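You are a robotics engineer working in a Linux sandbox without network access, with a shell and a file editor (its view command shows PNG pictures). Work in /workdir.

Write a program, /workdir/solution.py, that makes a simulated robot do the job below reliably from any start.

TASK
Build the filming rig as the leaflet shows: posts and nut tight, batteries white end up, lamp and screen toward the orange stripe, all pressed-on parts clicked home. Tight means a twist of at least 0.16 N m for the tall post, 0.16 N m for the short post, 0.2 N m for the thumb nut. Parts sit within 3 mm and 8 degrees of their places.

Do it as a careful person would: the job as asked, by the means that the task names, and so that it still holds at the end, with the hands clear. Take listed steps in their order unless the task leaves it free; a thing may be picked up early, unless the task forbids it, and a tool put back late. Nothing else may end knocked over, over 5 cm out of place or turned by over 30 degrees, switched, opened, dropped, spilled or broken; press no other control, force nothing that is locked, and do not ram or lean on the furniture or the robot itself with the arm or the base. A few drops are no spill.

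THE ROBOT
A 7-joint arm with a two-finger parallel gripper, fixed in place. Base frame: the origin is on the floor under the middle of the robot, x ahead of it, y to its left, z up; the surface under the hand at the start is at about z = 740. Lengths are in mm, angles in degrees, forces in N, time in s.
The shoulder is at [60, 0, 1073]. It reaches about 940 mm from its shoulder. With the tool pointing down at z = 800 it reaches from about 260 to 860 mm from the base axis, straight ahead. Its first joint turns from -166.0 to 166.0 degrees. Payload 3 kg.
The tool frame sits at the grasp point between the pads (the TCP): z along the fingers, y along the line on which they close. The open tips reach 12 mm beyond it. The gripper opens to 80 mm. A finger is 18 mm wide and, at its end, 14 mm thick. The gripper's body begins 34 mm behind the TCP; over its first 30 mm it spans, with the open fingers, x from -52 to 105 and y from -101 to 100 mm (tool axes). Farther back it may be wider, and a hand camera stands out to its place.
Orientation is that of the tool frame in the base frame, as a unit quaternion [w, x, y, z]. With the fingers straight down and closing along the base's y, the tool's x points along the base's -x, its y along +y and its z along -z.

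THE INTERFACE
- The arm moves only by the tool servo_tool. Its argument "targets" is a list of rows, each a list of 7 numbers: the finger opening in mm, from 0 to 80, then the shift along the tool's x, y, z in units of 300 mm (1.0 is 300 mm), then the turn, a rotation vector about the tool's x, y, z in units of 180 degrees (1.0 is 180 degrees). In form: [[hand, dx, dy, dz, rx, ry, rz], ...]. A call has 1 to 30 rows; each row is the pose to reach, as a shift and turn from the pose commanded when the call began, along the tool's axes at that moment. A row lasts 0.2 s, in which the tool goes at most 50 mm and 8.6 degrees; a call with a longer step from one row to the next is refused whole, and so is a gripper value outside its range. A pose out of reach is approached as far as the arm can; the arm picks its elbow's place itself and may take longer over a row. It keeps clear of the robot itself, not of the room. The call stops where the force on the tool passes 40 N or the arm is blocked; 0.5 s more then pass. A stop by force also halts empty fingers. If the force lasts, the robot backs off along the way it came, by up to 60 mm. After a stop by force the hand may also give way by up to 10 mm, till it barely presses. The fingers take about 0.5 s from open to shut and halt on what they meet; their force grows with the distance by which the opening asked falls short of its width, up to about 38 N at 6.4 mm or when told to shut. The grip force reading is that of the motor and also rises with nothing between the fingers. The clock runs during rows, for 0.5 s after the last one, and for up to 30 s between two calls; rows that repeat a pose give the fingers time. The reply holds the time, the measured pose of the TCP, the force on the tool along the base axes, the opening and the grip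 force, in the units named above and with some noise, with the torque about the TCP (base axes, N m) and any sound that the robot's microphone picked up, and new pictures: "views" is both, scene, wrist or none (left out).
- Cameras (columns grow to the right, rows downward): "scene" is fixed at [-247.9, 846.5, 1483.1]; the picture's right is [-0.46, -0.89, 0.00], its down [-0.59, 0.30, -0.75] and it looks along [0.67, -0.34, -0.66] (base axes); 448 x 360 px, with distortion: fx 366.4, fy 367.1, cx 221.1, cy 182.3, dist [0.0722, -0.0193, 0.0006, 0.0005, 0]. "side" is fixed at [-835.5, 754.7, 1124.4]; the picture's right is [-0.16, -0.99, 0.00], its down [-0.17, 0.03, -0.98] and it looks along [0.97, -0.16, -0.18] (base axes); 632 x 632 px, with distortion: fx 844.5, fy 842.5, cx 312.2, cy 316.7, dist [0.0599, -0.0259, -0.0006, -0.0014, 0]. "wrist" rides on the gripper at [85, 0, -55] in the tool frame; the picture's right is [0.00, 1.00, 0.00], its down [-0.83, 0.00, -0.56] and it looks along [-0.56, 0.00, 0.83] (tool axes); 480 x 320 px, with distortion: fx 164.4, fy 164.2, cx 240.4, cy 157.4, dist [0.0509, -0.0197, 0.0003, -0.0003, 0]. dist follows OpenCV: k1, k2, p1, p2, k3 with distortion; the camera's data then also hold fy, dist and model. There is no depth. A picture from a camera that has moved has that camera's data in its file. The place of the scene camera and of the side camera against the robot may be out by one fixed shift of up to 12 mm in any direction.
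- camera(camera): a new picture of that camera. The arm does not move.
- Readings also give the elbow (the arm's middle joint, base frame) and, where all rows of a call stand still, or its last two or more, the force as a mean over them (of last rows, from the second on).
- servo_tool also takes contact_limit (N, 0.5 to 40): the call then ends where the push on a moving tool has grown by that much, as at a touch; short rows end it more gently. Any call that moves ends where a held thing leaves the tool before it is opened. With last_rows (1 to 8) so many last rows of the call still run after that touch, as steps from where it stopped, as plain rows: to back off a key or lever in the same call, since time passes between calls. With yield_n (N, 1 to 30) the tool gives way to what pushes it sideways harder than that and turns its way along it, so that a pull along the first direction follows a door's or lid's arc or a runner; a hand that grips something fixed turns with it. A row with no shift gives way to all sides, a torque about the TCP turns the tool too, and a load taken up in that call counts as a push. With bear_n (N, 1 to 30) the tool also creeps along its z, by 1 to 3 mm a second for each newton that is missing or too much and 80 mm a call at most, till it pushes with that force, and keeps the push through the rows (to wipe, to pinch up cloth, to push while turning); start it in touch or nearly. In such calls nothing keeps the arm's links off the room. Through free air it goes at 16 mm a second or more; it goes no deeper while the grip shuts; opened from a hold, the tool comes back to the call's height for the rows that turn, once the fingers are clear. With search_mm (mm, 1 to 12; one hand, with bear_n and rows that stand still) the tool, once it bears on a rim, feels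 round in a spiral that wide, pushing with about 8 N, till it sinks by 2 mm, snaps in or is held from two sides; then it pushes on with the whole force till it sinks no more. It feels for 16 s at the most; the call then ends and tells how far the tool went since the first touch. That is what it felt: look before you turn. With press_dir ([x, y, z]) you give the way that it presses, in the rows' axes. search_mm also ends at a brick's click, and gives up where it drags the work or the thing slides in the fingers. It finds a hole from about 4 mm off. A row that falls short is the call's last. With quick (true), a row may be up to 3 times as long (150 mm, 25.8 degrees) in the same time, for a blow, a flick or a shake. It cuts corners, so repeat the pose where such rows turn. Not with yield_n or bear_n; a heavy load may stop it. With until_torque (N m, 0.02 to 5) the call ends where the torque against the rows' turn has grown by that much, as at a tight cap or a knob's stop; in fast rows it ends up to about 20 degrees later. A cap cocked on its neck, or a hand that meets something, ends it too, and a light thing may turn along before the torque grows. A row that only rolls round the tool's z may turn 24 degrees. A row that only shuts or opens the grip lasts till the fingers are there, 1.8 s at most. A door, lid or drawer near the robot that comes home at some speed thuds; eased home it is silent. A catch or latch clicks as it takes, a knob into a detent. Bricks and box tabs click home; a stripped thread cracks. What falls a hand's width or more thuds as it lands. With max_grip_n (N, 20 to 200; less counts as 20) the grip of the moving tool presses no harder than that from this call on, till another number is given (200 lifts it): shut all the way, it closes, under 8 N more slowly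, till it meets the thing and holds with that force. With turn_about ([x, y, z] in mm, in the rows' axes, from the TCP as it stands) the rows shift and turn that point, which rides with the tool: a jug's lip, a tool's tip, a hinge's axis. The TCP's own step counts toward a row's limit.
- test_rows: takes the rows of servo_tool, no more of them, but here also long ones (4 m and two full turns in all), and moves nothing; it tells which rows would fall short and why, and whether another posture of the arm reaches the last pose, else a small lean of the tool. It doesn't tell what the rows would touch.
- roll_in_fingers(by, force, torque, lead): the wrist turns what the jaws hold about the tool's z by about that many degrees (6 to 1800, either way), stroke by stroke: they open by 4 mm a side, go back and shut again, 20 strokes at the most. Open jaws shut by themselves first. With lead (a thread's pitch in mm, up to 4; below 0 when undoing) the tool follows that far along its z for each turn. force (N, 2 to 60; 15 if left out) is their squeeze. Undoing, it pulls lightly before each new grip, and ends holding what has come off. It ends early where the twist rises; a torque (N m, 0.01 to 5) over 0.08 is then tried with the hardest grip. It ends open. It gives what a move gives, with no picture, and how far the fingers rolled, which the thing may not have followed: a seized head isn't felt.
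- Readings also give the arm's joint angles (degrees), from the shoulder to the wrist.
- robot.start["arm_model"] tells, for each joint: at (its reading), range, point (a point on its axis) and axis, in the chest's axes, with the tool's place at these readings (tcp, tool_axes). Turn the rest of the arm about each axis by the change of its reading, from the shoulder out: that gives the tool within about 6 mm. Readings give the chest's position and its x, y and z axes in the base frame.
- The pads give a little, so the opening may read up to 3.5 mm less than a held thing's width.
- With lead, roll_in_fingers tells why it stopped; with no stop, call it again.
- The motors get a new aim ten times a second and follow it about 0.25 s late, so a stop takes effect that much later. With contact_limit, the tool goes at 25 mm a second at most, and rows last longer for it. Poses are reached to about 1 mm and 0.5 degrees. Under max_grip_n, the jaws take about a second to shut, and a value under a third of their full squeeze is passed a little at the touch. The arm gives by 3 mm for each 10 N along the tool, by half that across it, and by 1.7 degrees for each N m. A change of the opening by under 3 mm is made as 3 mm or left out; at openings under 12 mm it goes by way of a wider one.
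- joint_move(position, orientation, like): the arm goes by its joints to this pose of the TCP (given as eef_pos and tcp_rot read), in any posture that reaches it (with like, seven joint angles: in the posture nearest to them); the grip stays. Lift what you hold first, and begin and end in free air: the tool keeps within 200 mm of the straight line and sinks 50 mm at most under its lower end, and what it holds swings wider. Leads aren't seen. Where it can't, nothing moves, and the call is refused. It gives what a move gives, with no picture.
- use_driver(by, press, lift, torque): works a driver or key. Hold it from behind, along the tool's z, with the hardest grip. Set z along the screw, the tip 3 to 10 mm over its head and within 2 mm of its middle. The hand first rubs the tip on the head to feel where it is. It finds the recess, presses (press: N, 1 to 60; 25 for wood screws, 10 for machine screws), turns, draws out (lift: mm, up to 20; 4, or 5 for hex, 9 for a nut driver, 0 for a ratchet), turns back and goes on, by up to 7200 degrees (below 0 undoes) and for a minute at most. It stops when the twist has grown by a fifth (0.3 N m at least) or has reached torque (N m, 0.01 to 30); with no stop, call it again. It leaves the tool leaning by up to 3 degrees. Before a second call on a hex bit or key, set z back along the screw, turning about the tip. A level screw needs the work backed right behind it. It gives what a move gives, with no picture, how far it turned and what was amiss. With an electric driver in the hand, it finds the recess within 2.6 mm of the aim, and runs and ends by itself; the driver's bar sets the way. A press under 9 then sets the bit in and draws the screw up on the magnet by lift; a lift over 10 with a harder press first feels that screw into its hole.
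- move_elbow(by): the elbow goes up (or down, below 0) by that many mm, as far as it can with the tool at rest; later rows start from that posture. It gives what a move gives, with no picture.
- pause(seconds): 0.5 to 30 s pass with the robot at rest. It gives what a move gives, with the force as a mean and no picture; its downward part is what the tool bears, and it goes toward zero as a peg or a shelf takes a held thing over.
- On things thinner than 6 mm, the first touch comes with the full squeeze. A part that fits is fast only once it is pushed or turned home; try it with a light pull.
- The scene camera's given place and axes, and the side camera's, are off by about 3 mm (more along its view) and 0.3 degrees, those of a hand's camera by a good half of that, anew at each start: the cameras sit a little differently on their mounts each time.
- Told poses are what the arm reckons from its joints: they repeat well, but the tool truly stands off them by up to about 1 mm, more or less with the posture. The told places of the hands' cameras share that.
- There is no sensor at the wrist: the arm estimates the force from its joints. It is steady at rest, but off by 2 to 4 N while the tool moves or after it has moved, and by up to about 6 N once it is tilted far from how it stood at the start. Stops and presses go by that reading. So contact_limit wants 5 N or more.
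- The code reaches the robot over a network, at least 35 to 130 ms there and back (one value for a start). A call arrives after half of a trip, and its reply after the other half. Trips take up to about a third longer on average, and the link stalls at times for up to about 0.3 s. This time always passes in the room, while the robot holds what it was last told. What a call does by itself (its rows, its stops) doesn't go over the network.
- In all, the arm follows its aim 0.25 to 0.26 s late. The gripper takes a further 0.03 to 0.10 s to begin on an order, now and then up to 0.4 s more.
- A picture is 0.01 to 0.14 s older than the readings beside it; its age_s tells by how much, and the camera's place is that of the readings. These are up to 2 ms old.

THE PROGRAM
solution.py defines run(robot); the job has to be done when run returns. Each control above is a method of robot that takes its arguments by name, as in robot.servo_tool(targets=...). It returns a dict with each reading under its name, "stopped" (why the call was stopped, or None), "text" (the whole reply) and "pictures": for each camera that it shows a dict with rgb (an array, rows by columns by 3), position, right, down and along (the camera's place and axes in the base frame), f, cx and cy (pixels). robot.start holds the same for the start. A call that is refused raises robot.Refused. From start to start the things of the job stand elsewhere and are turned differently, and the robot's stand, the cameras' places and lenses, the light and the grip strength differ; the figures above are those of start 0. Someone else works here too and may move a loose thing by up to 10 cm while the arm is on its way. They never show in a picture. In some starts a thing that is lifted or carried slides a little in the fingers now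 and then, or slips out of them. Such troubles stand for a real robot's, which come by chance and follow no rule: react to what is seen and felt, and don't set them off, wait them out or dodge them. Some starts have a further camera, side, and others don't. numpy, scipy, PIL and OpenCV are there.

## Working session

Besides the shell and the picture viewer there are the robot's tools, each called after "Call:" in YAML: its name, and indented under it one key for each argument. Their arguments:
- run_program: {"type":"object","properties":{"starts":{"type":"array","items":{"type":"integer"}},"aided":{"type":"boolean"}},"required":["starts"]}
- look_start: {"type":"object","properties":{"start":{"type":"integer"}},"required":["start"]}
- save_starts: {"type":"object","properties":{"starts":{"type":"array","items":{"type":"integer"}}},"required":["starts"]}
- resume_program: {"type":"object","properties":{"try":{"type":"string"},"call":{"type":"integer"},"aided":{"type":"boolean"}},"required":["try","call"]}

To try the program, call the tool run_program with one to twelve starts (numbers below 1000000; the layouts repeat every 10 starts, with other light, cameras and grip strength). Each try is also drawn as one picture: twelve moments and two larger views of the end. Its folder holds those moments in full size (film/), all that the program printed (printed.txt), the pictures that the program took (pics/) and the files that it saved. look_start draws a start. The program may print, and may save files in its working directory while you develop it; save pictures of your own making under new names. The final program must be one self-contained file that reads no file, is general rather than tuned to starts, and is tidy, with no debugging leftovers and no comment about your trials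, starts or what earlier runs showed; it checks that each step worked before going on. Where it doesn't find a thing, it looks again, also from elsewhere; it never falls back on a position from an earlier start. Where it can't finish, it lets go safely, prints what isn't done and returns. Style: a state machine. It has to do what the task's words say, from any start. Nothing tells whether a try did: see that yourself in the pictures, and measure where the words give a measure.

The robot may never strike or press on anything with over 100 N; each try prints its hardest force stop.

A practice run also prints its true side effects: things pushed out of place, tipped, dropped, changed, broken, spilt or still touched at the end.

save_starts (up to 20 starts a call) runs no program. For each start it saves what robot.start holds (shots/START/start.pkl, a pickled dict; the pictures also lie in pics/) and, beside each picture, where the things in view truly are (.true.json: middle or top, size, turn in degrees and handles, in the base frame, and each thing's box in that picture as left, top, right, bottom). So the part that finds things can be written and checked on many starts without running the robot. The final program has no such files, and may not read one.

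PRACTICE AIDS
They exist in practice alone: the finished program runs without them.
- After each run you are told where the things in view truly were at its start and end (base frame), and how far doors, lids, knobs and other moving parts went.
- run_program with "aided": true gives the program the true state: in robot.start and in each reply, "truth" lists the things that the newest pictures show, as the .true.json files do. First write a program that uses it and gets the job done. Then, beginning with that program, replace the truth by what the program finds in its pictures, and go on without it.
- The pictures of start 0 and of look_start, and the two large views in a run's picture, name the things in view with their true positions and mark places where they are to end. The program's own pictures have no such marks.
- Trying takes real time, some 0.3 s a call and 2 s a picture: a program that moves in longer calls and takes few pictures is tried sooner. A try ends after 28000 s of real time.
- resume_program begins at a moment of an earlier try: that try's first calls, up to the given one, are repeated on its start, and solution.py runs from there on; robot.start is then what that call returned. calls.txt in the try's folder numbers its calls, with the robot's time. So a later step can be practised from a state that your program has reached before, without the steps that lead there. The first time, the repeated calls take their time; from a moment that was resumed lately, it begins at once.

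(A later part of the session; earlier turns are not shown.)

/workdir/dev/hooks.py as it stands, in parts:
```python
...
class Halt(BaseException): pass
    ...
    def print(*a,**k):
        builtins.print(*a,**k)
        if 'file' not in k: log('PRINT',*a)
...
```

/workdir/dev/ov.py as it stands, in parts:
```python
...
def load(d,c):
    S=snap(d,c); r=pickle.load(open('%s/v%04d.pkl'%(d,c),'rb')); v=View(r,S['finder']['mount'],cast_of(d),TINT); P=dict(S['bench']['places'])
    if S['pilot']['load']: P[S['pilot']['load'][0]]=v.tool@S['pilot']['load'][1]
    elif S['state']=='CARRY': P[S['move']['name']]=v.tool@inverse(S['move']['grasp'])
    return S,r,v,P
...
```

```bash
cd /workdir; cat dev/sum.py; python3 dev/sum.py 048 2>&1 | tail -40; sed -n 1,90p runs/049_start205/calls.txt | cut -c1-220
```

```text
# summary of the notable lines of runs: python3 dev/sum.py 034
import sys,glob,re
for d in sorted(glob.glob('/workdir/runs/%s_start*'%sys.argv[1])):
    out=[]; last=''; part=''
    try: L=open(d+'/log.txt').read().split('\n')
    except OSError: print(d,'no log'); continue
    for i,l in enumerate(L):
        w=l.split(' ')
        if len(w)<2: continue
        k=w[1]
        if k=='MOVE': part=' '.join(w[2:5]).split('(')[0]
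        if k in('PRINT','SLID','LOST','bare') or 'HEARD' in l and 'snap' not in l: out.append(l[:110])
        elif k=='lowered' and last=='lowered': out.append('%s %s again %s'%(w[0],part,' '.join(w[2:])))
        elif k=='pressed' and 'snap' not in l: out.append('%s %s no click %s'%(w[0],part,' '.join(w[2:])))
        elif k=='search' and int(w[0][1:])>48: out.append(l[:100])
        elif k in('refit','CHECK','held'):
            m=re.search(r'ERR\((\S+) (\S+) (-?[\d.]+)',l)
            if m and (max(abs(float(m[1])),abs(float(m[2])))>2.6 or abs(float(m[3]))>3.6): out.append(l[:120])
        last=k
    print('---',d.split('/')[-1],[l for l in L if '==' in l][-1:]); print('\n'.join(out))
#345 MOUNT lamp  again [-1.2 -0.2 -0.1] [-1.  1.  2.]
#627 PRINT The rig is built.
--- 048_start143 ['#658 == FINISH block real 944s sim 1674']
#100 PRINT short post, carry: the arm was stopped on its way: stopped in row 9: the held thing left the tool; 
#166 MOUNT short post again [ 0.5 -1.5  0.8] [-1.  0.  1.]
#382 bare holder 0.30 ERR(2.2 -3.0 1.1)
#399 MOUNT holder  again [ 1.5 -0.1 -0.9] [-1.  0.  2.]
#465 MOUNT right battery again [-1.  -2.7 -1.5] [1. 0. 2.]
#618 MOUNT clamp  again [0.7 1.8 1.7] [-2. -1.  4.]
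#645 refit block s0.45 n767 c0.67 d(-8.4 -3.3 -0.0|0.0 0.0 0.2) ERR(-30.8 41.2 0.4 y0.1)
#647 refit block s0.62 n308 c0.79 d(0.6 0.2 0.0|0.0 -0.0 0.1) ERR(-30.2 41.4 0.4 y0.2)
#658 refit block s0.51 n766 c0.81 d(-7.2 -2.6 -0.0|-0.0 0.0 0.4) ERR(-9.8 13.5 0.4 y0.2)
#658 PRINT The rig is built.
--- 048_start144 ['#403 == FINISH lamp real 925s sim 1343']
#68 bare lamp 0.56 ERR(-8.8 -79.6 1.0 y-5.7)
#121 bare windscreen 0.31 ERR(0.2 0.4 0.1)
#128 LOST short post 10.6 [478. 421. 794.] None
#128 PRINT short post, carry: the short post left the fingers
#202 bare lamp 0.80 ERR(-8.8 -79.6 1.0 y-5.7)
#206 refit lamp s0.08 n1007 c0.13 d(-0.7 -0.1 0.0|-0.0 -0.0 2.3) ERR(-9.5 -79.6 1.0 y-3.4)
#212 search lamp 0.54:0.54 0.37 0.16 0.16 0.13 0.14 0.16 0.02 0.08 0.11 0.10 0.14 ERR(-0.7 1.2 1.0 y
#343 PRINT lamp, plan: no way to go on was found
#353 PRINT lamp, plan: no way to go on was found
#363 PRINT lamp, plan: no way to go on was found
#373 PRINT lamp, plan: no way to go on was found
#383 PRINT lamp, plan: no way to go on was found
#393 PRINT lamp, plan: no way to go on was found
#403 PRINT lamp, plan: no way to go on was found
#403 PRINT Not done: lamp, holder, left battery, right battery, filter, cover, phone, microphone, windscreen, 
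--- 048_start145 ['#567 == FINISH block real 818s sim 1423']
#382 held right battery s0.96 n56 c0.68 d(-0.0 -0.4 0.5|0.1 -0.1 -0.0) s0 0.96 c0 0.68 w12.7 ERR(-1.2 2.7 0.6 t1/0) ERR(
#567 PRINT The rig is built.
--- 048_start146 ['#666 == FINISH block real 960s sim 1744']
#511 MOUNT filter  again [-0.6  0.4  1.9] [-4. -3. -0.]
#666 PRINT The rig is built.
--- 048_start147 ['#678 == FINISH block real 1166s sim 1837']
#305 MOUNT holder  again [-0.3 -0.6  0.4] [-1.  1.  3.]
#446 PRINT microphone, carry: the arm was stopped on its way: stopped in row 4: the held thing left the tool; 
#583 PRINT microphone, plan: not found: microphone
#678 PRINT The rig is built.
1 0.3 s camera
2 3.4 s servo_tool
3 6.2 s servo_tool
4 6.3 s camera
5 8.7 s servo_tool
6 8.8 s camera
7 11.3 s servo_tool
8 11.4 s camera
9 14.7 s servo_tool
10 14.8 s camera
11 17.9 s servo_tool
12 17.9 s camera
13 20.8 s servo_tool
14 20.9 s camera
15 23.6 s servo_tool
16 23.7 s camera
17 26.4 s servo_tool
18 26.5 s camera
19 29.1 s servo_tool
20 29.2 s camera
21 31.9 s servo_tool
22 32.0 s camera
23 43.8 s servo_tool
24 43.9 s camera
25 46.8 s servo_tool
26 46.8 s camera
27 49.7 s servo_tool
28 49.8 s camera
29 52.7 s servo_tool
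30 52.8 s camera
31 58.9 s servo_tool
32 59.0 s camera
33 61.9 s servo_tool
34 62.0 s camera
35 66.2 s servo_tool
36 66.3 s camera
37 70.5 s servo_tool
38 70.5 s camera
39 73.4 s servo_tool
40 73.5 s camera
41 77.7 s servo_tool
42 77.8 s camera
43 81.3 s servo_tool
44 81.4 s camera
45 85.3 s servo_tool
46 85.4 s camera
47 117.0 s servo_tool
48 117.0 s camera
49 118.3 s servo_tool
50 119.3 s servo_tool
51 120.3 s servo_tool
52 121.3 s servo_tool
53 123.5 s servo_tool
54 124.5 s servo_tool
55 126.5 s servo_tool
56 127.3 s servo_tool
57 128.3 s servo_tool
58 129.9 s servo_tool
59 132.9 s servo_tool
60 133.0 s camera
61 135.9 s servo_tool
62 136.0 s camera
63 140.5 s servo_tool
64 140.6 s camera
65 141.7 s servo_tool
66 142.7 s servo_tool
67 143.7 s servo_tool
68 144.8 s servo_tool
69 146.8 s servo_tool
70 147.8 s servo_tool
71 149.8 s servo_tool
72 152.2 s servo_tool
73 152.3 s camera
74 153.9 s servo_tool
75 154.9 s servo_tool
76 155.9 s servo_tool
77 156.9 s servo_tool
78 158.0 s servo_tool
79 161.7 s servo_tool
80 163.0 s servo_tool
81 166.8 s servo_tool
82 168.0 s servo_tool
83 169.6 s servo_tool
84 171.4 s servo_tool
85 171.5 s camera
86 172.7 s servo_tool
87 173.7 s servo_tool
88 175.2 s servo_tool
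89 176.5 s servo_tool
90 182.8 s servo_tool
```

View /workdir/runs/049_start207/film.png

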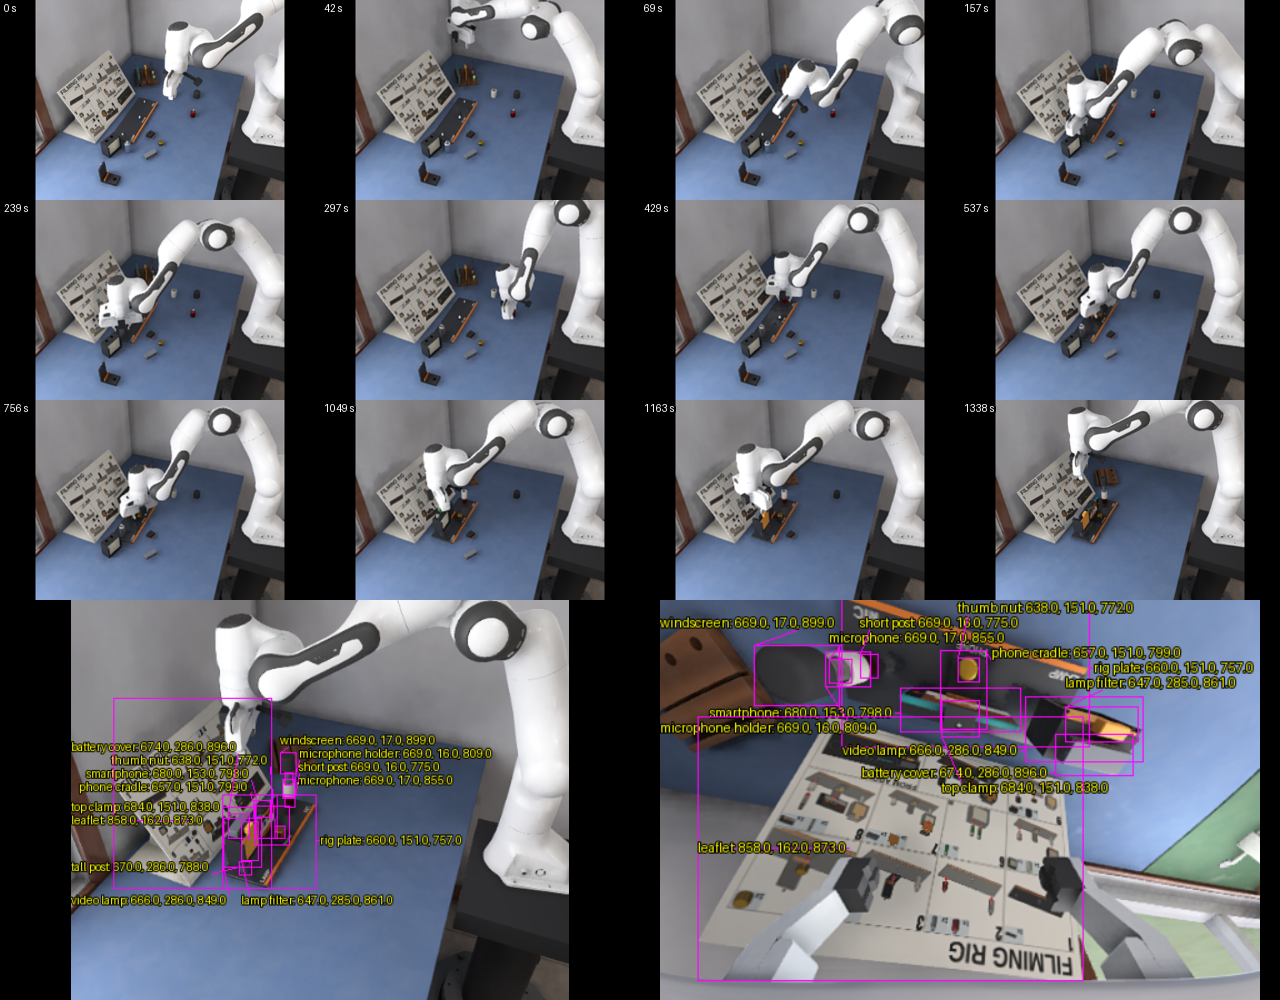

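```bash
cd /workdir; cat dev/hooks.py | head -150; grep -h "CHECK phone" runs/04[5-8]*/log.txt | cut -c1-150 | tail -40
```

```text
# development hooks: logging, truth comparison, state snapshots
import pickle,os,sys,time,glob
NAMES={'rig plate':'plate','phone cradle':'cradle','smartphone':'phone','lamp filter':'filter','thumb nut':'nut','video lamp':'lamp','battery cover':'cover','top clamp':'clamp','microphone holder':'holder','parts block':'block'}
DEV=dict(truth=[],robot=None,t0=time.time(),last=None)
def ncall(): return DEV['robot']._n-1+DEV.get('offset',0)
def log(*a,quiet=False):
    with open('log.txt','a') as f: print('#%d'%ncall(),*a,file=f)
def saw(reading,view):
    DEV['truth']=reading.get('truth') or []
    pickle.dump(reading,open('v%04d.pkl'%ncall(),'wb'))
def show(P): return '%s yaw %.1f tilt %.1f'%(P[:3,3].round(1),yaw_of(P),tilt_of(P))
def off(name,P):
    key='battery' if 'battery' in name and name!='cover' else name
    c=[t for t in DEV['truth'] if NAMES.get(t['name'],t['name'])==key]
    if not c: return ''
    m=apply(P,SHAPES[name].middle); t=min(c,key=lambda t:np.linalg.norm(m-t['centre']))
    return 'ERR(%.1f %.1f %.1f%s%s)'%(*(m-t['centre']),'' if name in ROUND else ' y%.1f'%wrap(yaw_of(P)-t['yaw'],180),' t%d/%.0f'%(t['tilt'],tilt_of(P)) if t['tilt'] or tilt_of(P)>1 else '')
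def told(fit,place,frame=None):
    F=pose(place[:3,3]) if frame is None else frame; D=inverse(F)@fit.motion@F
    return 's%.2f n%d c%.2f d(%.1f %.1f %.1f|%.1f %.1f %.1f)'%(fit.support,fit.seen,fit.colour,*D[:3,3],*Rotation.from_matrix(D[:3,:3]).as_rotvec(degrees=True))
class Halt(BaseException): pass
def report(e):
    import traceback
    if not isinstance(e,Trouble): log('PRINT CRASH',traceback.format_exc()[-900:].replace('\n',' | '))
def halt(): raise Halt()
def snapshot(b,state):
    d=dict(state=state.name,call=ncall())
    for k in ('arm','bench','pilot','finder','planner',''):
        o=getattr(b,k) if k else b
        d[k]={a:v for a,v in vars(o).items() if a not in('arm','bench','pilot','finder','planner','robot','cells','move','reading')}
    d['move']=b.move and {**vars(b.move),'kind':b.move.kind.name,'grip':vars(b.move.grip)}
    d['tint']=b.finder.tint; d['planner']['failed']=[]; d['time']=b.arm.reading['time']; d['pos']=b.arm.reading['eef_pos']
    pickle.dump(d,open('s%04d_%s.pkl'%(ncall(),state.name),'wb'))
def restore(b,f):
    d=pickle.load(open(f,'rb'))
    for k in ('arm','bench','pilot','finder','planner',''): vars(getattr(b,k) if k else b).update(d[k])
    if b.bench.rim is None: b.bench.rim=b.bench.walls
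    m=d['move']; b.move=m and Move(**{**m,'kind':Kind[m['kind']],'grip':Grip(**m['grip'])})
    return State[d['state']]
def entering(b,state):
    snapshot(b,state)
    if state.name in('PLAN','RECOVER','FINISH'): log('==',state.name,b.part,'real %.0fs'%(time.time()-DEV['t0']),'sim %.0f'%b.arm.reading['time'])
    if state.name=='PLAN' and b.part==DEV.get('until'): halt()
def gym(spec):
    rng=np.random.default_rng(int.from_bytes(os.urandom(4),'little')); names=[n for n in STEPS if (n in spec.split(',') if spec[0]>'9' else rng.random()<float(spec))]
    names=[n for n in names if n!='phone' or 'phone' in spec]; log('GYM',names); travel=Pilot.travel
    def dropping(self,goal,opening=None):
        if not self.load or self.load[0] not in names: return travel(self,goal,opening)
        n=self.load[0]; names.remove(n); arm=self.arm; way=self.route(goal,arm.width); way=[p for a,b in zip([arm.aim,*way],way) for p in line(a,b,45,8.3) if distance(a,b)>.5 or not np.allclose(a,b,atol=.01)]
        k=int(rng.integers(0,max(1,min(len(way)-2,10)))); way=(way+way[-1:]*3)[:k+3]; rel=[inverse(arm.aim)@p for p in way]; w=min(arm.width+14,80)
        rows=[[0 if i<k else w,*(r[:3,3]/300).tolist(),*(Rotation.from_matrix(r[:3,:3]).as_rotvec()/np.pi).tolist()] for i,r in enumerate(rel)]
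        arm.call('servo_tool',targets=rows); arm.aim=arm.tool; arm.hold(2,w); arm.hold(1,0); log('DROP',n,'row',k,'foot %.0f'%((arm.tool@self.load[1])[2,3]-self.bench.table),'w',arm.width)
        raise Trouble('dropped on purpose')
    Pilot.travel=dropping
def dev_run(robot,resume=None,until=None,drops=None):
    DEV.update(robot=robot,until=until)
    if drops: gym(drops)
    global print
    import builtins
    def print(*a,**k):
        builtins.print(*a,**k)
        if 'file' not in k: log('PRINT',*a)
    try:
        if resume:
            Finder.__init__=lambda s,a,b,p:vars(s).update(arm=a,bench=b,pilot=p)
            b=Builder(robot); st=restore(b,resume); DEV['offset']=pickle.load(open(resume,'rb'))['call']+1; b.run(st)
        else: Builder(robot).run()
    except Halt: print('halted')
def lie_off(name,e,P,base): return '=> %.2f up(%.2f %.2f %.2f) at(%.0f %.0f %.0f) %s %s'%(e,*P[2,:3],*apply(P,SHAPES[name].middle),base or '',off(name,P))
#672 CHECK phone s0.60 n709 c0.90 d(0.3 -0.1 -0.4|0.0 0.0 -0.3) ERR(0.3 0.5 0.5 y-0.5)
#729 CHECK phone s0.56 n726 c0.92 d(-0.2 -0.4 -1.1|0.0 -0.0 -0.2) ERR(0.1 -1.1 -1.3 y-0.1)
#726 CHECK phone s0.58 n718 c0.90 d(-0.9 -0.3 -0.7|0.0 -0.0 -0.6) ERR(0.1 0.3 0.3 y-0.6)
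#896 CHECK phone s0.54 n720 c0.97 d(0.6 0.6 -1.4|0.0 -0.0 0.1) ERR(-0.8 1.2 0.2 y0.2)
#706 CHECK phone s0.61 n710 c0.91 d(2.2 -0.8 -1.2|0.0 0.0 -0.2) ERR(-0.8 0.2 -0.3 y-0.1)
#746 CHECK phone s0.63 n708 c0.93 d(-0.4 -0.8 -0.8|0.0 0.0 -0.3) ERR(-0.6 -0.7 0.1 y0.1)
#551 CHECK phone s0.60 n725 c0.96 d(0.3 0.2 -1.6|0.0 0.0 -0.4) ERR(-0.5 -0.9 -0.8 y0.2)
#508 CHECK phone s0.54 n728 c0.94 d(-0.3 -0.7 -1.3|0.0 -0.0 -0.2) ERR(-0.4 0.6 -0.3 y-0.5)
#620 CHECK phone s0.56 n721 c0.95 d(-1.2 0.7 -2.6|0.0 -0.0 0.5) ERR(0.3 -0.3 -1.1 y0.1 t180/0)
#504 CHECK phone s0.62 n822 c0.98 d(0.1 -0.4 -1.1|0.0 -0.0 0.0) ERR(0.1 -0.1 -0.5 y-0.1)
#591 CHECK phone s0.63 n821 c0.95 d(0.3 0.1 -1.1|0.0 0.0 -0.0) ERR(0.5 0.7 -0.1 y-0.0)
#527 CHECK phone s0.65 n800 c0.97 d(-0.0 -0.6 -1.2|0.0 0.0 -0.2) ERR(0.7 -1.1 0.3 y-0.5)
#534 CHECK phone s0.62 n819 c0.96 d(-0.3 0.0 -0.7|0.0 -0.0 -0.1) ERR(0.4 -0.6 0.3 y0.1)
#556 CHECK phone s0.61 n828 c0.96 d(-0.2 0.1 -1.6|0.0 -0.0 0.2) ERR(-0.1 1.1 -0.6 y0.5)
#477 CHECK phone s0.63 n814 c0.95 d(-0.5 -0.5 -0.9|0.0 -0.0 0.0) ERR(-0.2 0.5 0.2 y0.0)
#575 CHECK phone s0.60 n826 c0.94 d(0.9 0.2 -1.4|0.0 -0.0 -0.1) ERR(1.4 0.5 0.5 y0.4)
#436 CHECK phone s0.54 n814 c0.92 d(0.2 -0.4 -0.7|0.0 0.0 -0.3) ERR(0.2 0.4 -0.5 y0.1)
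```

```bash
cd /workdir; cat src/i_builder.py
```

```text
# ---------------------------------------------------------------- the job

MOST_MOVES = 12  # toward any one part
MOST_TROUBLES = 6  # with any one part
SAG = 20  # the room under a carried part, in case it has slid down in the fingers
SEATING, TIGHTENING, TIGHT = 0.22, 0.36, 0.25  # the twists that find a thread's seat, tighten it and prove it (N m)


class State(Enum):
    SURVEY = auto()
    PLAN = auto()
    APPROACH = auto()
    GRIP = auto()
    SLIDE = auto()
    NUDGE = auto()
    CARRY = auto()
    SET_DOWN = auto()
    ALIGN = auto()
    INSERT = auto()
    PRESS = auto()
    RELEASE = auto()
    SCREW = auto()
    CHECK = auto()
    RECOVER = auto()
    PUT_BACK = auto()
    GIVE_UP_HOLD = auto()
    FINISH = auto()
    DONE = auto()


class Builder:
    """The state machine. Each state is the method of its name, which gives the next state or raises Trouble."""

    def __init__(self, robot):
        self.arm = Arm(robot)
        self.bench = Bench(self.arm.shoulder)
        self.pilot = Pilot(self.arm, self.bench)
        self.finder = Finder(self.arm, self.bench, self.pilot)
        self.planner = Planner(self.arm, self.bench)
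        self.done = []
        self.given_up = set()  # missing things that are looked for again only when they are needed
        self.moves, self.troubles = Counter(), Counter()
        self.move = None
        self.origin = None  # where the held part came from, and what carried it there

    @property
    def part(self):
        """The part whose turn it is."""
        return next((name for name in STEPS if name not in self.done), "block")

    def run(self, state=State.SURVEY):
        while state is not State.DONE:
            try:
                entering(self, state)  #dev
                state = getattr(self, state.name.lower())()
            except Exception as trouble:
                report(trouble)  #dev
                print(f"{self.part}, {state.name.lower()}: {trouble}")
                self.troubles[self.part] += 1
                self.planner.failed += [self.move] if self.move else []
                state = State.DONE if state is State.FINISH else State.RECOVER

    def survey(self):
        self.finder.survey()
        return State.PLAN

    def plan(self):
        bench, planner = self.bench, self.planner
        self.move = None
        needed = {"plate", "leaflet", self.part}
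        if set(bench.missing) - self.given_up or needed - set(bench.places):
            self.finder.hunt()
            self.given_up = set(bench.missing)
        if needed - set(bench.places):
            raise Trouble("not found: " + ", ".join(bench.missing))
        if self.part in STEPS:
            self.move = planner.toward_mounting(self.part)
        elif SHAPES["block"].travel(bench.places["block"], planner.home("block")) > 30:
            self.move = planner.best(planner.pushes())
        else:
            return State.FINISH
        self.moves[self.part] += 1
        if not self.move or self.moves[self.part] > MOST_MOVES:
            raise Trouble("no way to go on was found")
        log("MOVE", self.move.kind.name, self.move.name, self.move.grip.point, "lean %.0f" % np.linalg.norm(attitude(self.move.grasp)[1]), {k: round(float(v)) for k, v in self.move.costs.items() if v > 2})  #dev
        return State.APPROACH

    def approach(self):
        """Comes to the thing and makes sure that it, and all else in sight, still stands where it did."""
        move, bench, finder = self.move, self.bench, self.finder
        if move.name in IN_SLOTS and move.name in bench.bases:
            views = finder.views_of(move.name)
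            if finder.refit(bench.root(move.name), views, 2):
                finder.refit(move.name, views, 18)
        before, root = bench.places[move.name], bench.root(move.name)
        self.pilot.travel(backed(before @ move.grasp, HOVER), move.grip.opening)
        view = finder.look()
        astray = set(finder.vanished(view))
        if not finder.refit(root, [view]) or SHAPES[move.name].travel(before, bench.places[move.name]) > 10:
            astray.add(root)
        elif move.name in IN_SLOTS:
            finder.refit(move.name, [view], 3)
        for name in astray:
            finder.locate(name)
        if astray and self.moves[self.part] > MOST_MOVES / 3:
            self.planner.failed.append(move)
        return State.PLAN if astray else State.GRIP

    def grip(self):
        arm, move = self.arm, self.move
        tool = self.bench.places[move.name] @ move.grasp
        arm.settle(backed(tool, HOVER - 6))
        if arm.creep(tool, 4) > 3:
            raise Trouble(f"the fingers met something on their way to the {move.name}")
        if move.kind is Kind.NUDGE:
            return State.NUDGE
        if move.kind is not Kind.PUSH:
            arm.shut(move.grip.force)
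            log("gripped", arm.width, (inverse(tool) @ arm.tool)[:3, 3].round(1), arm.force.round())  #dev
            if not move.grip.fits(arm.width):
                raise Trouble(f"the fingers did not get the {move.name}")
        return State.SLIDE if move.kind in (Kind.DRAG, Kind.PUSH) else State.CARRY

    def slide(self):
        """Draws or pushes a thing over the table, and looks where it came to stand."""
        arm, bench, move = self.arm, self.bench, self.move
        place, start = bench.places[move.name], arm.tool
        lift = 2.0 if move.name in STEPS else 0.0
        lifted = raised(arm.aim, lift)
        arm.follow([lifted, *line(lifted, raised(move.goal @ move.grasp, lift), 6, 2)])
        log("slid", arm.reading["stopped"], arm.force.round(), arm.width)  #dev
        shift = (arm.tool[:3, 3] - start[:3, 3]) * (1, 1, 0)
        arm.follow([raised(arm.aim if move.kind is Kind.PUSH else arm.tool, -lift)])
        if move.kind is Kind.DRAG:
            reached = dragged(place, move.grasp[:3, 3], shift, self.planner.handles(move.name)[1])[-1]
        else:
            reached = shifted(move.goal, place[:3, 3] + shift - move.goal[:3, 3])
        bench.move(move.name, reached @ inverse(place))
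        self.let_go()
        self.finder.locate(move.name)
        drawn = self.planner.drawn
        drawn[move.name] = drawn[move.name] @ inverse(place) @ bench.places.get(move.name, reached)
        return State.PLAN

    def nudge(self):
        """Presses the fingertips on a part, draws it along, and looks how it has come to lie."""
        arm, move = self.arm, self.move
        shift = (move.goal - self.bench.places[move.name])[:3, 3]
        arm.creep(raised(arm.aim, -11), 1.5)
        arm.follow(line(arm.aim, raised(shifted(arm.aim, shift), -1.5), 4), contact_limit=25)
        self.rise(HOVER)
        self.finder.examine(move.name, move.goal)
        return State.PLAN

    def carry(self):
        arm, bench, move = self.arm, self.bench, self.move
        place = bench.places[move.name]
        slip = (inverse(place @ move.grasp) @ arm.tool)[:3, 3] * (1, 0, 1)
        self.origin = place, bench.bases.get(move.name)
        self.pilot.load = move.name, shifted(inverse(move.grasp), -slip)
        bench.forget(move.name)
        self.rise(30)
        self.check_hold()
        self.pilot.travel(self.tool_for(self.hover))
        self.check_hold()
        return State.ALIGN if move.kind is Kind.MOUNT else State.SET_DOWN

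    @property
    def hover(self):
        """The place over its goal at which a carried part is looked at."""
        move, step = self.move, STEPS[self.move.name]
        if move.kind is Kind.MOUNT:
            return self.beside(move.goal, 0, -step.shy, step.entry + SAG)
        return raised(move.goal, SAG)

    def beside(self, place, *shift):
        """The place, shifted along the plate's axes."""
        return shifted(place, self.bench.places["plate"][:3, :3] @ shift)

    def tool_for(self, place):
        return place @ inverse(self.pilot.load[1])

    def check_hold(self):
        if not self.move.grip.fits(self.arm.width):
            log("LOST", self.move.name, self.arm.width, self.arm.tool[:3, 3].round(), self.arm.reading.get("heard"))  #dev
            raise Trouble(f"the {self.move.name} left the fingers")

    def rise(self, height):
        self.arm.fly([self.arm.within_reach(tool) for tool in line(self.arm.aim, raised(self.arm.aim, height), 5)])

    def let_go(self):
        self.arm.hold(1, self.move.grip.opening)
        self.pilot.load = None
        self.arm.fly([self.arm.within_reach(tool) for tool in line(self.arm.aim, backed(self.arm.aim, HOVER), 10)])

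    def lower(self, place, pecks=()):
        """Lowers the held part to a place, feeling for the way in if need be; tells whether it got there."""
        arm, goal = self.arm, self.tool_for(place)

        def sinks():
            arm.creep(raised(arm.aim, min(goal[2, 3] - arm.aim[2, 3], 0)), 2.5)
            log("lowered", (inverse(place) @ arm.tool @ self.pilot.load[1])[:3, 3].round(1), arm.force.round())  #dev
            self.check_hold()
            return arm.tool[2, 3] - goal[2, 3] < 5.5

        if sinks():
            return True
        for peck in pecks:
            arm.follow([raised(arm.tool, 2.5)])
            arm.follow([self.tool_for(self.beside(place, *peck, arm.aim[2, 3] - goal[2, 3]))] * 2)
            if sinks():
                return True
        for width in () if pecks else (3, 5):
            arm.search(width)
            if sinks():
                return True
        return False

    def set_down(self):
        name, goal = self.move.name, self.move.goal
        self.finder.follow_slide(self.finder.look())
        self.arm.settle(self.tool_for(raised(goal, SAG - 4)))
        self.arm.creep(self.tool_for(raised(goal, -0.5 if self.move.kind is Kind.PARK else -3)), 1.5)
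        self.check_hold()
        self.arm.follow([raised(self.arm.tool, 0.5)])
        self.bench.put(name, goal)
        self.let_go()
        if self.move.kind is Kind.TURN:
            self.finder.examine(name, goal)
        return State.PLAN

    def align(self):
        """Over its seat, finds how the part lies in the fingers and where its base stands."""
        bench, move = self.bench, self.move
        base, view = STEPS[move.name].base, self.finder.look()
        self.finder.follow_slide(view)
        before = bench.places[base]
        if not self.finder.refit("plate", [view], 2):
            raise Trouble("the rig is not where it was")
        if base not in ROUND and base != "plate":
            self.finder.refit(base, [view], 0.7)
        move.goal = bench.places[base] @ inverse(before) @ move.goal
        return State.INSERT

    def insert(self):
        arm, move, step = self.arm, self.move, STEPS[self.move.name]
        for shy in sorted({step.shy, 0}, reverse=True):
            arm.settle(self.tool_for(self.beside(move.goal, 0, -shy, step.entry + 3)))
        if not self.lower(raised(move.goal, step.rest - 1), step.pecks):
            raise Trouble(f"the {move.name} did not go in")
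        if move.name == "phone":
            error = (self.tool_for(move.goal) - arm.tool)[:3, 3] @ self.bench.places["plate"][:3, 0]
            arm.follow([self.beside(arm.aim, error, 0, 0)] * 2)
        return State.PRESS if step.joint == "snap" else State.RELEASE

    def press(self):
        """Presses the part home; where it does not click, presses again a little to each side."""
        arm, snaps, seated = self.arm, self.arm.snaps, self.tool_for(self.move.goal)
        sunk = raised(arm.aim, seated[2, 3] - arm.aim[2, 3])
        for spot in (sunk, seated, *(shifted(seated, 1.6 * direction(side)) for side in range(0, 360, 60))):
            arm.follow(line(arm.aim, raised(spot, arm.aim[2, 3] - spot[2, 3]), 1))
            for depth in np.arange(3, 18, 2.0):
                arm.follow(line(arm.aim, raised(spot, -depth), 2))
                if arm.snaps > snaps or arm.force[2] > 26:
                    break
            log("pressed", depth, (inverse(self.move.goal) @ arm.tool @ self.pilot.load[1])[:3, 3].round(1), arm.force.round(), arm.reading.get("heard"))  #dev
            arm.follow([raised(arm.aim, arm.tool[2, 3] - arm.aim[2, 3])])
            if arm.snaps > snaps:
                return State.RELEASE
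            arm.follow([raised(arm.aim, 1.5)])
        raise Trouble(f"the {self.move.name} did not click")

    def release(self):
        name, step = self.move.name, STEPS[self.move.name]
        self.bench.put(name, self.bench.seat(name), step.base)
        if step.joint == "screw":
            self.arm.hold(1, self.move.grip.opening)
            self.pilot.load = None
            return State.SCREW
        self.let_go()
        return State.CHECK

    def screw(self):
        """Winds the part down stroke by stroke, until it stands up to a firm twist."""
        arm, name, step = self.arm, self.move.name, STEPS[self.move.name]
        grip, (heading, arc) = step.grips[0], self.planner.screwing_arc(name)
        point, turned, tight = apply(self.bench.seat(name), grip.point), 0, False
        if arm.tool[2, 2] > -0.998 or not 0 <= (heading - attitude(arm.tool)[0]) % 360 <= arc:
            self.let_go()
            self.pilot.travel(tool_at(point + HOVER * Z, heading), grip.opening)
            arm.settle(tool_at(point + HOVER * Z, heading))
            if arm.creep(tool_at(point + step.rest * Z, heading)) > 3:
                raise Trouble(f"the fingers met something on their way to the {name}")

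        def stroke(degrees, force, torque):
            height = max(step.rest - turned * LEAD / 360, 0.5)
            arm.fly(arm.sweep(arm.aim, tool_at(point + height * Z, heading)), grip.opening)
            rose = arm.wind(min(degrees, arc), force, torque)
            log("wound", round(turned), torque, arm.reading["fingers rolled"], rose) if rose or force > 30 else 0  #dev
            return rose

        while not tight:
            if turned > 360 * (step.rest + 4) / LEAD:
                raise Trouble(f"the {name} does not get tight")
            seated = stroke(arc, 30, SEATING)
            turned += arm.reading["fingers rolled"] + 20 * seated
            if seated or turned > 360 * (step.rest + 1) / LEAD:
                stroke(50, 60, TIGHTENING)
                stroke(50, 60, TIGHTENING)
                tight = stroke(30, 60, TIGHT)
        self.let_go()
        return State.CHECK

    def check(self):
        """Looks whether the part sits in its seat."""
        bench, name = self.bench, self.move.name
        views = self.finder.views_of(name)
        self.finder.refit("plate", views, 2)
        seat = bench.seat(name)
        starts = [(x, 0, 0, 0, 0, 0) for x in ((0, -7, 7, -14, 14) if name == "phone" else (0,))]
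        fit = best_fit([(SHAPES[name], seat)], views, seat, (1.5, 1.5, 3, 0, 0, 0 if name in ROUND else 4),
                       bench.others([name]), starts, (5, 3, 2, 1.5))
        log("CHECK", name, told(fit, seat, seat), off(name, fit.motion @ seat))  #dev
        error = inverse(seat) @ fit.motion @ seat
        if fit.evidence < FAINT:
            bench.mislay(name, seat[:3, 3])
            raise Trouble(f"the {name} is not in its seat")
        if STEPS[name].joint == "slot" and (error[2, 3] > 5 or name == "phone" and abs(error[0, 3]) > 2):
            bench.put(name, fit.motion @ seat, STEPS[name].base)
            raise Trouble(f"the {name} sits off its place")
        if name not in ROUND:
            bench.put(name, seat @ upright(*error[:2, 3], 0, yaw_of(error)), STEPS[name].base)
        self.done.append(name)
        return State.PLAN

    def recover(self):
        """After a trouble: tries a held part again or puts it back; else frees the hand and looks anew."""
        arm, bench, move, troubles = self.arm, self.bench, self.move, self.troubles[self.part]
        arm.aim = arm.tool
        if troubles > MOST_TROUBLES + 2 * bool(self.pilot.load):
            return State.FINISH
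        if self.pilot.load and not move.grip.fits(arm.width):
            return State.GIVE_UP_HOLD
        if self.pilot.load and (troubles % 2 == 0 or troubles > MOST_TROUBLES or move.kind is not Kind.MOUNT):
            return State.PUT_BACK
        if self.pilot.load:
            self.rise(SAG)
            self.pilot.travel(self.tool_for(self.hover))
            return State.ALIGN
        if "plate" not in bench.places and not self.done:
            return State.SURVEY
        if move:
            self.let_go()
        name = move.name if move else self.part
        for carrier in {"plate", bench.root(name)} & set(bench.places) - set(STEPS):
            self.finder.locate(carrier)
        if name in STEPS and name in bench.places:
            self.finder.examine(name, bench.places[name])
        return State.PLAN

    def put_back(self):
        """Returns the held part to where it came from, so that it can be taken anew."""
        name, (place, base) = self.move.name, self.origin
        entry = 18 if base == "block" else STEPS[name].entry if base else 0
        self.rise(SAG)
        self.pilot.travel(self.tool_for(raised(place, entry + SAG)))
        self.finder.follow_slide(self.finder.look())
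        self.arm.creep(self.tool_for(raised(place, entry + 5 if base else -3)))
        if base:
            self.lower(raised(place, -0.5))
        self.arm.follow([raised(self.arm.tool, 0.5)])
        self.bench.put(name, place, base)
        self.let_go()
        self.finder.locate("plate")
        self.finder.examine(name, place)
        return State.FINISH if self.troubles[self.part] > MOST_TROUBLES else State.PLAN

    def give_up_hold(self):
        """Frees the hand of a part that has slipped; one that is still caught somehow is first set down."""
        arm, name = self.arm, self.move.name
        if arm.width > 2:
            tool = self.tool_for(self.origin[0])
            if np.hypot(*(arm.tool - tool)[:2, 3]) > 5:
                self.pilot.travel(raised(tool, 70))
            arm.creep(tool)
        here = apply(arm.tool @ self.pilot.load[1], SHAPES[name].middle)
        back = self.origin[0][:3, 3] - here
        self.bench.mislay(name, here + unit(back) * min(np.linalg.norm(back) / 2, 60))
        self.let_go()
        self.rise(max(self.bench.table + 140 - arm.aim[2, 3], 1))
        return State.FINISH if self.troubles[self.part] > MOST_TROUBLES else State.PLAN

    def finish(self):
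        """Tells how the job ended, sets down what the hand still holds and takes the hand clear."""
        arm, left = self.arm, [name for name in STEPS if name not in self.done]
        print("Not done: " + ", ".join(left) if left else "The rig is built.")
        if self.pilot.load:
            arm.creep(raised(arm.aim, self.bench.table - arm.aim[2, 3]))
        if self.move:
            self.let_go()
        self.rise(max(self.bench.table + 300 - arm.aim[2, 3], 1))
        return State.DONE


def run(robot):
    Builder(robot).run()
```

```bash
cd /workdir; export OMP_NUM_THREADS=1; cat > dev/ends.py <<'E'
# true end offsets of the parts in the plate's frame, for aided-logging runs: python3 dev/ends.py 045 046
import sys,glob,pickle,numpy as np
for pre in sys.argv[1:]:
  for d in sorted(glob.glob('/workdir/runs/%s_start*'%pre)):
    try:
        if 'rig is built' not in open(d+'/printed.txt').read(): continue
    except OSError: continue
    T={}
    for f in sorted(glob.glob(d+'/v*.pkl'))[::-1][:12]:
        tr=pickle.load(open(f,'rb')).get('truth') or []
        if {'smartphone','phone cradle','rig plate'}<={t['name'] for t in tr}: T={t['name']:t for t in tr}; break
    if not T: continue
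    p=T['rig plate']; a=np.radians(p['yaw']); R=np.array([[np.cos(a),np.sin(a)],[-np.sin(a),np.cos(a)]])
    o=lambda n:(R@(np.array(T[n]['centre'][:2])-p['centre'][:2])).round(1).tolist()+[round(T[n]['yaw']-p['yaw'],1)] if n in T else None
    print(d.split('/')[-1],'phone',o('smartphone'),'cradle',o('phone cradle'),'lamp',o('video lamp'),'clamp',o('top clamp'))
E
python3 dev/ends.py 040 041 042 043 045 046 048
```

```text
040_start70 phone [0.7, 20.5, 0.0] cradle [1.2, -2.9, 0.0] lamp [-134.2, 6.6, 0.0] clamp [0.3, 24.1, 1.0]
040_start72 phone [-0.6, 22.7, 1.0] cradle [-0.0, -1.4, 1.0] lamp [-135.6, 6.2, 0.0] clamp [-0.5, 25.5, 1.0]
040_start73 phone [0.7, 19.8, 0.0] cradle [0.5, -2.2, 0.0] lamp [-135.1, 6.4, 0.0] clamp [-0.3, 24.2, 0.0]
040_start74 phone [-0.3, 20.6, 1.0] cradle [-0.2, -2.8, 1.0] lamp [-135.1, 5.4, 0.0] clamp [-0.7, 24.2, 0.0]
040_start75 phone [-0.0, 20.6, 0.0] cradle [0.3, -2.8, 0.0] lamp [-135.1, 6.4, 0.0] clamp [0.3, 24.2, 0.0]
040_start76 phone [0.0, 20.5, -1.0] cradle [-0.1, -2.8, 0.0] lamp [-135.6, 6.2, 0.0] clamp [-0.6, 24.1, -1.0]
040_start78 phone [1.4, 20.5, 0.0] cradle [0.5, -2.2, 0.0] lamp [-135.1, 6.4, -1.0] clamp [1.1, 24.1, 0.0]
042_start80 phone [-0.7, 20.6, 0.0] cradle [-0.2, -2.8, 0.0] lamp [-135.6, 6.6, 0.0] clamp [-0.5, 23.4, 0.0]
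042_start81 phone [-0.3, 19.8, 1.0] cradle [0.9, -2.1, 0.0] lamp [-134.7, 6.0, 0.0] clamp [0.7, 24.2, 0.0]
042_start82 phone [0.0, 20.5, 0.0] cradle [0.6, -2.1, 1.0] lamp [-135.0, 5.4, 0.0] clamp [0.2, 24.8, 0.0]
042_start83 phone [-1.5, 19.4, 0.0] cradle [-0.3, -2.8, 0.0] lamp [-135.1, 6.4, 0.0] clamp [-1.1, 23.6, 0.0]
042_start84 phone [0.3, 19.8, 1.0] cradle [0.4, -3.6, 0.0] lamp [-135.1, 5.4, 1.0] clamp [-0.1, 23.4, -1.0]
042_start85 phone [-2.1, 19.7, 0.0] cradle [-1.1, -3.0, 0.0] lamp [-135.7, 5.6, 0.0] clamp [-1.1, 24.1, 1.0]
042_start86 phone [-0.7, 21.2, 0.0] cradle [-0.8, -2.1, 0.0] lamp [-134.9, 6.8, 0.0] clamp [-1.3, 24.8, 0.0]
042_start87 phone [-1.0, 20.0, 0.0] cradle [-1.0, -3.0, 0.0] lamp [-135.0, 7.0, 0.0] clamp [-1.0, 24.0, 0.0]
042_start89 phone [0.4, 21.3, 0.0] cradle [0.5, -2.2, 0.0] lamp [-134.3, 6.1, 0.0] clamp [0.7, 24.1, 0.0]
046_start121 phone [-0.0, 20.6, 0.0] cradle [-0.5, -2.2, 1.0] lamp [-135.7, 5.6, 0.0] clamp [-1.1, 24.1, 0.0]
046_start123 phone [-0.7, 20.0, 0.0] cradle [-0.3, -2.8, 0.0] lamp [-135.1, 6.4, 0.0] clamp [-0.3, 24.2, 0.0]
046_start125 phone [-1.4, 20.5, 0.0] cradle [-0.5, -2.2, 0.0] lamp [-134.9, 5.0, 0.0] clamp [-1.1, 24.1, 0.0]
046_start128 phone [0.0, 20.6, 0.0] cradle [-0.3, -2.8, 0.0] lamp [-135.8, 7.2, 0.0] clamp [-0.3, 24.2, 0.0]
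048_start139 phone [0.3, 19.8, 0.0] cradle [-0.2, -2.8, 0.0] lamp [-135.7, 6.2, 0.0] clamp [-0.1, 23.4, 0.0]
048_start140 phone [0.7, 20.5, 0.0] cradle [-0.2, -2.8, 0.0] lamp [-135.0, 5.9, 0.0] clamp [0.3, 24.1, 0.0]
048_start141 phone [-0.3, 19.8, 0.0] cradle [0.2, -2.8, 0.0] lamp [-134.8, 7.4, -1.0] clamp [0.7, 24.2, 0.0]
048_start142 phone [-0.7, 21.2, 0.0] cradle [-0.1, -2.8, 0.0] lamp [-135.0, 5.4, 0.0] clamp [-0.6, 24.1, 0.0]
048_start143 phone [-0.1, 19.2, 0.0] cradle [0.3, -3.6, 0.0] lamp [-134.5, 5.6, 0.0] clamp [0.3, 23.4, 1.0]
048_start145 phone [-2.1, 19.7, 1.0] cradle [-1.1, -3.0, 1.0] lamp [-134.9, 5.0, 0.0] clamp [-1.1, 24.1, 1.0]
048_start146 phone [1.4, 20.5, 0.0] cradle [1.3, -2.9, 1.0] lamp [-134.2, 6.1, 0.0] clamp [0.8, 24.0, 1.0]
048_start147 phone [-1.0, 20.0, 0.0] cradle [-1.0, -3.0, 0.0] lamp [-135.0, 6.0, 0.0] clamp [-1.0, 24.0, 0.0]
```

```bash
cd /workdir; sed -n 1,60p runs/048_start144/log.txt | cut -c1-200; cat dev/st.py
```

```text
#22 search plate 0.57:0.57 0.23 0.13 0.26 0.28 0.32 0.19 0.08 0.14 0.07 0.10 0.06 ERR(-0.2 -1.8 1.0 y0.3)
#22 search leaflet 0.66:0.66 0.14 0.13 0.36 0.27 0.34 0.34 0.41 0.13 0.37 0.38 0.11 
#46 mount [1.23 1.27 0.82] table 739.92
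#46 search block 0.43:0.14 0.43 0.03 0.02 0.02 0.03 0.02 0.02 0.05 0.01 0.03 0.01 
#46 search lamp 0.53:0.53 0.37 0.10 0.18 0.01 0.10 0.02 0.02 0.16 0.01 0.02 0.09 ERR(-0.6 0.8 0.5 y0.5)
#46 search cradle 0.49:0.49 0.01 0.17 0.01 0.02 0.01 0.12 0.01 0.02 0.01 0.02 0.02 ERR(-0.5 -0.1 -0.4 y-0.3)
#46 search nut 0.49:0.49 ERR(0.3 1.0 0.0)
#46 search short post 0.43:0.43 0.00 ERR(-0.2 0.4 -0.2)
#46 search holder 0.80:0.80 0.04 0.02 0.02 0.02 0.04 0.02 0.02 0.03 0.03 0.03 0.07 ERR(-0.0 -0.1 0.5)
#46 search cover 0.78:0.78 0.77 0.08 0.04 0.05 0.06 0.05 0.07 0.05 0.06 0.09 0.06 ERR(-0.2 0.9 0.4 y0.4)
#46 search windscreen 0.39:0.39 0.00 0.10 0.00 0.04 0.03 0.04 0.04 0.03 0.01 0.02 0.00 ERR(0.3 0.2 -0.3)
#46 search clamp 0.58:0.58 0.42 0.25 0.15 0.15 0.07 0.03 0.03 0.02 0.03 0.00 0.00 ERR(0.3 0.1 0.0 y0.3)
#46 search tall post 0.49:0.49 0.07 0.07 0.06 0.05 0.06 0.09 0.06 0.05 0.08 0.19 0.10 ERR(-0.2 1.8 0.3)
#46 mount [1.09 1.74 1.29] table 740.39
#46 == PLAN tall post real 210s sim 87
#46 MOVE PARK cover (0, 0, 17.5) lean 0 {'reach': 3}
#49 refit cover s0.67 n214 c1.00 d(-0.5 -0.1 -0.0|-0.0 0.0 -0.3) ERR(-0.5 0.5 0.9 y0.1)
#55 gripped 59.4 [ 0.2 -0.3 -0. ] [ 0. -1.  1.]
#58 held cover s0.59 n126 c0.84 d(-1.5 0.1 -0.1|-0.1 0.9 0.1) s0 0.59 c0 0.84 w59.4 ERR(-0.4 -0.3 0.1 y0.3) ERR(0.3 1.0 0.1 y0.2)
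#66 == PLAN tall post real 227s sim 147
#66 MOVE MOUNT tall post (0, 0, 47) lean 30 {'reach': 4, 'lean': 10}
#68 bare lamp 0.56 ERR(-8.8 -79.6 1.0 y-5.7)
#68 refit tall post s0.57 n175 c0.94 d(-0.5 0.3 0.0|-0.0 -0.0 0.0) ERR(-0.5 1.7 0.8)
#74 gripped 25.0 [-0.4  0.2  0.4] [-2. -2.  1.]
#77 held tall post s0.44 n83 c0.96 d(-0.1 0.0 0.4|0.0 -0.0 -0.0) s0 0.45 c0 0.96 w25.0 ERR(0.7 1.5 -0.2) ERR(0.8 1.8 -0.5)
#77 refit plate s0.87 n98 c0.92 d(-0.0 -0.2 -0.0|-0.0 -0.0 0.1) ERR(-0.3 0.2 1.4 y0.4)
#83 lowered [-0.   0.6  0.5] [ 0. -0.  1.]
#107 wound 1050 0.22 11.0 True
#109 wound 1081 0.36 1.0 True
#111 wound 1081 0.36 1.0 True
#113 wound 1081 0.25 1.0 True
#119 refit plate s0.59 n588 c0.94 d(-0.3 0.3 -0.0|-0.0 -0.0 -0.1) ERR(-0.6 0.5 1.4 y0.3)
#119 CHECK tall post s0.51 n293 c0.89 d(-0.2 0.3 -1.0|0.0 -0.0 0.0) ERR(-0.8 1.2 -1.0)
#119 == PLAN short post real 295s sim 340
#119 MOVE MOUNT short post (0, 0, 23) lean 0 {}
#121 bare windscreen 0.31 ERR(0.2 0.4 0.1)
#121 refit short post s0.49 n169 c0.87 d(0.6 0.3 0.0|-0.0 0.0 -0.0) ERR(0.7 1.1 0.3)
#127 gripped 25.3 [ 0.1  0.4 -0.4] [-0. -0.  1.]
#128 LOST short post 10.6 [478. 421. 794.] None
#128 PRINT short post, carry: the short post left the fingers
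#128 == RECOVER short post real 307s sim 357
#132 == PLAN short post real 309s sim 364
#140 lie short post 2821 (478 420 r135) 0.44 0.00 0.04 0.00 0.00 0.00 0.00 0.05 0.09 0.09 0.07 0.07 0.00 0.00 0.00 0.00 0.12 0.00 0.00 0.00 0.00 0.00 0.00 0.00 => 0.44 up(0.00 -0.00 1.00) at(479 420 7
#148 lie short post 245 (478 420 r40) 0.35 0.02 0.02 0.02 0.00 0.00 0.00 0.00 0.09 0.05 0.04 0.07 0.00 0.00 0.00 0.02 0.07 0.02 0.01 0.02 0.00 0.00 0.00 0.00 => 0.35 up(0.00 0.00 1.00) at(478 420 764)
#148 MOVE MOUNT short post (0, 0, 23) lean 0 {}
#150 refit short post s0.51 n169 c0.83 d(1.1 0.4 0.0|-0.0 0.0 -0.0) ERR(0.4 0.6 0.3)
#156 gripped 25.0 [-0.2  0.1  0.5] [-0. -1.  2.]
#159 held short post s0.55 n80 c0.97 d(1.1 0.7 -0.8|-0.1 0.2 0.0) s0 0.55 c0 0.98 w25.0 ERR(1.2 0.8 0.1) ERR(-0.1 0.8 0.9)
#159 refit plate s0.64 n199 c0.80 d(-0.2 0.1 -0.0|-0.0 0.0 0.0) ERR(-0.8 0.7 1.4 y0.3)
#162 lowered [ 0.7 -0.8  0.8] [ 4. -3.  2.]
#188 wound 1050 0.22 11.0 True
#190 wound 1081 0.36 1.0 True
#192 wound 1081 0.36 1.0 True
#194 wound 1081 0.25 2.0 True
#200 refit plate s0.63 n862 c0.77 d(-0.2 -0.1 -0.0|0.0 0.0 -0.1) ERR(-1.0 0.6 1.4 y0.2)
#200 CHECK short post s0.54 n274 c0.86 d(-0.1 0.5 -1.4|0.0 -0.0 0.0) ERR(-0.3 0.7 -0.9)
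#200 == PLAN cradle real 414s sim 607
#200 MOVE MOUNT cradle (0, 32.3, 72) lean 0 {'reach': 3}
#202 bare lamp 0.80 ERR(-8.8 -79.6 1.0 y-5.7)
#202 refit cradle s0.72 n284 c0.86 d(-0.3 0.5 -0.0|-0.0 -0.0 -0.3) ERR(-0.8 0.1 0.0 y-0.2)
# loads a snapshot for offline planning: exec(open('dev/st.py').read()); arm,b,pl,pi,F=state(run,call)
__n=__name__; __name__='x'; exec(open('/workdir/dev/ov.py').read()); exec(open('/workdir/dev/hooks.py').read()); __name__=__n
def log(*a): print(*a)
def state(run,c):
    S=snap('runs/'+run,c+1); b=Bench(S['bench']['shoulder']); vars(b).update(S['bench']); arm=Arm.__new__(Arm); vars(arm).update(S['arm'])
    pl=Planner(arm,b); vars(pl).update(S['planner']); pi=Pilot(arm,b); pi.load=S['pilot']['load']; F=Finder.__new__(Finder); vars(F).update(S['finder'],arm=arm,bench=b,pilot=pi)
    return arm,b,pl,pi,F
def view(run,c,F=None):
    S,r,v,P=load('runs/'+run,c); DEV['truth']=r.get('truth',[]); return v
def costs(c): return {k:round(float(v),1) for k,v in c.items() if v>.5}
```

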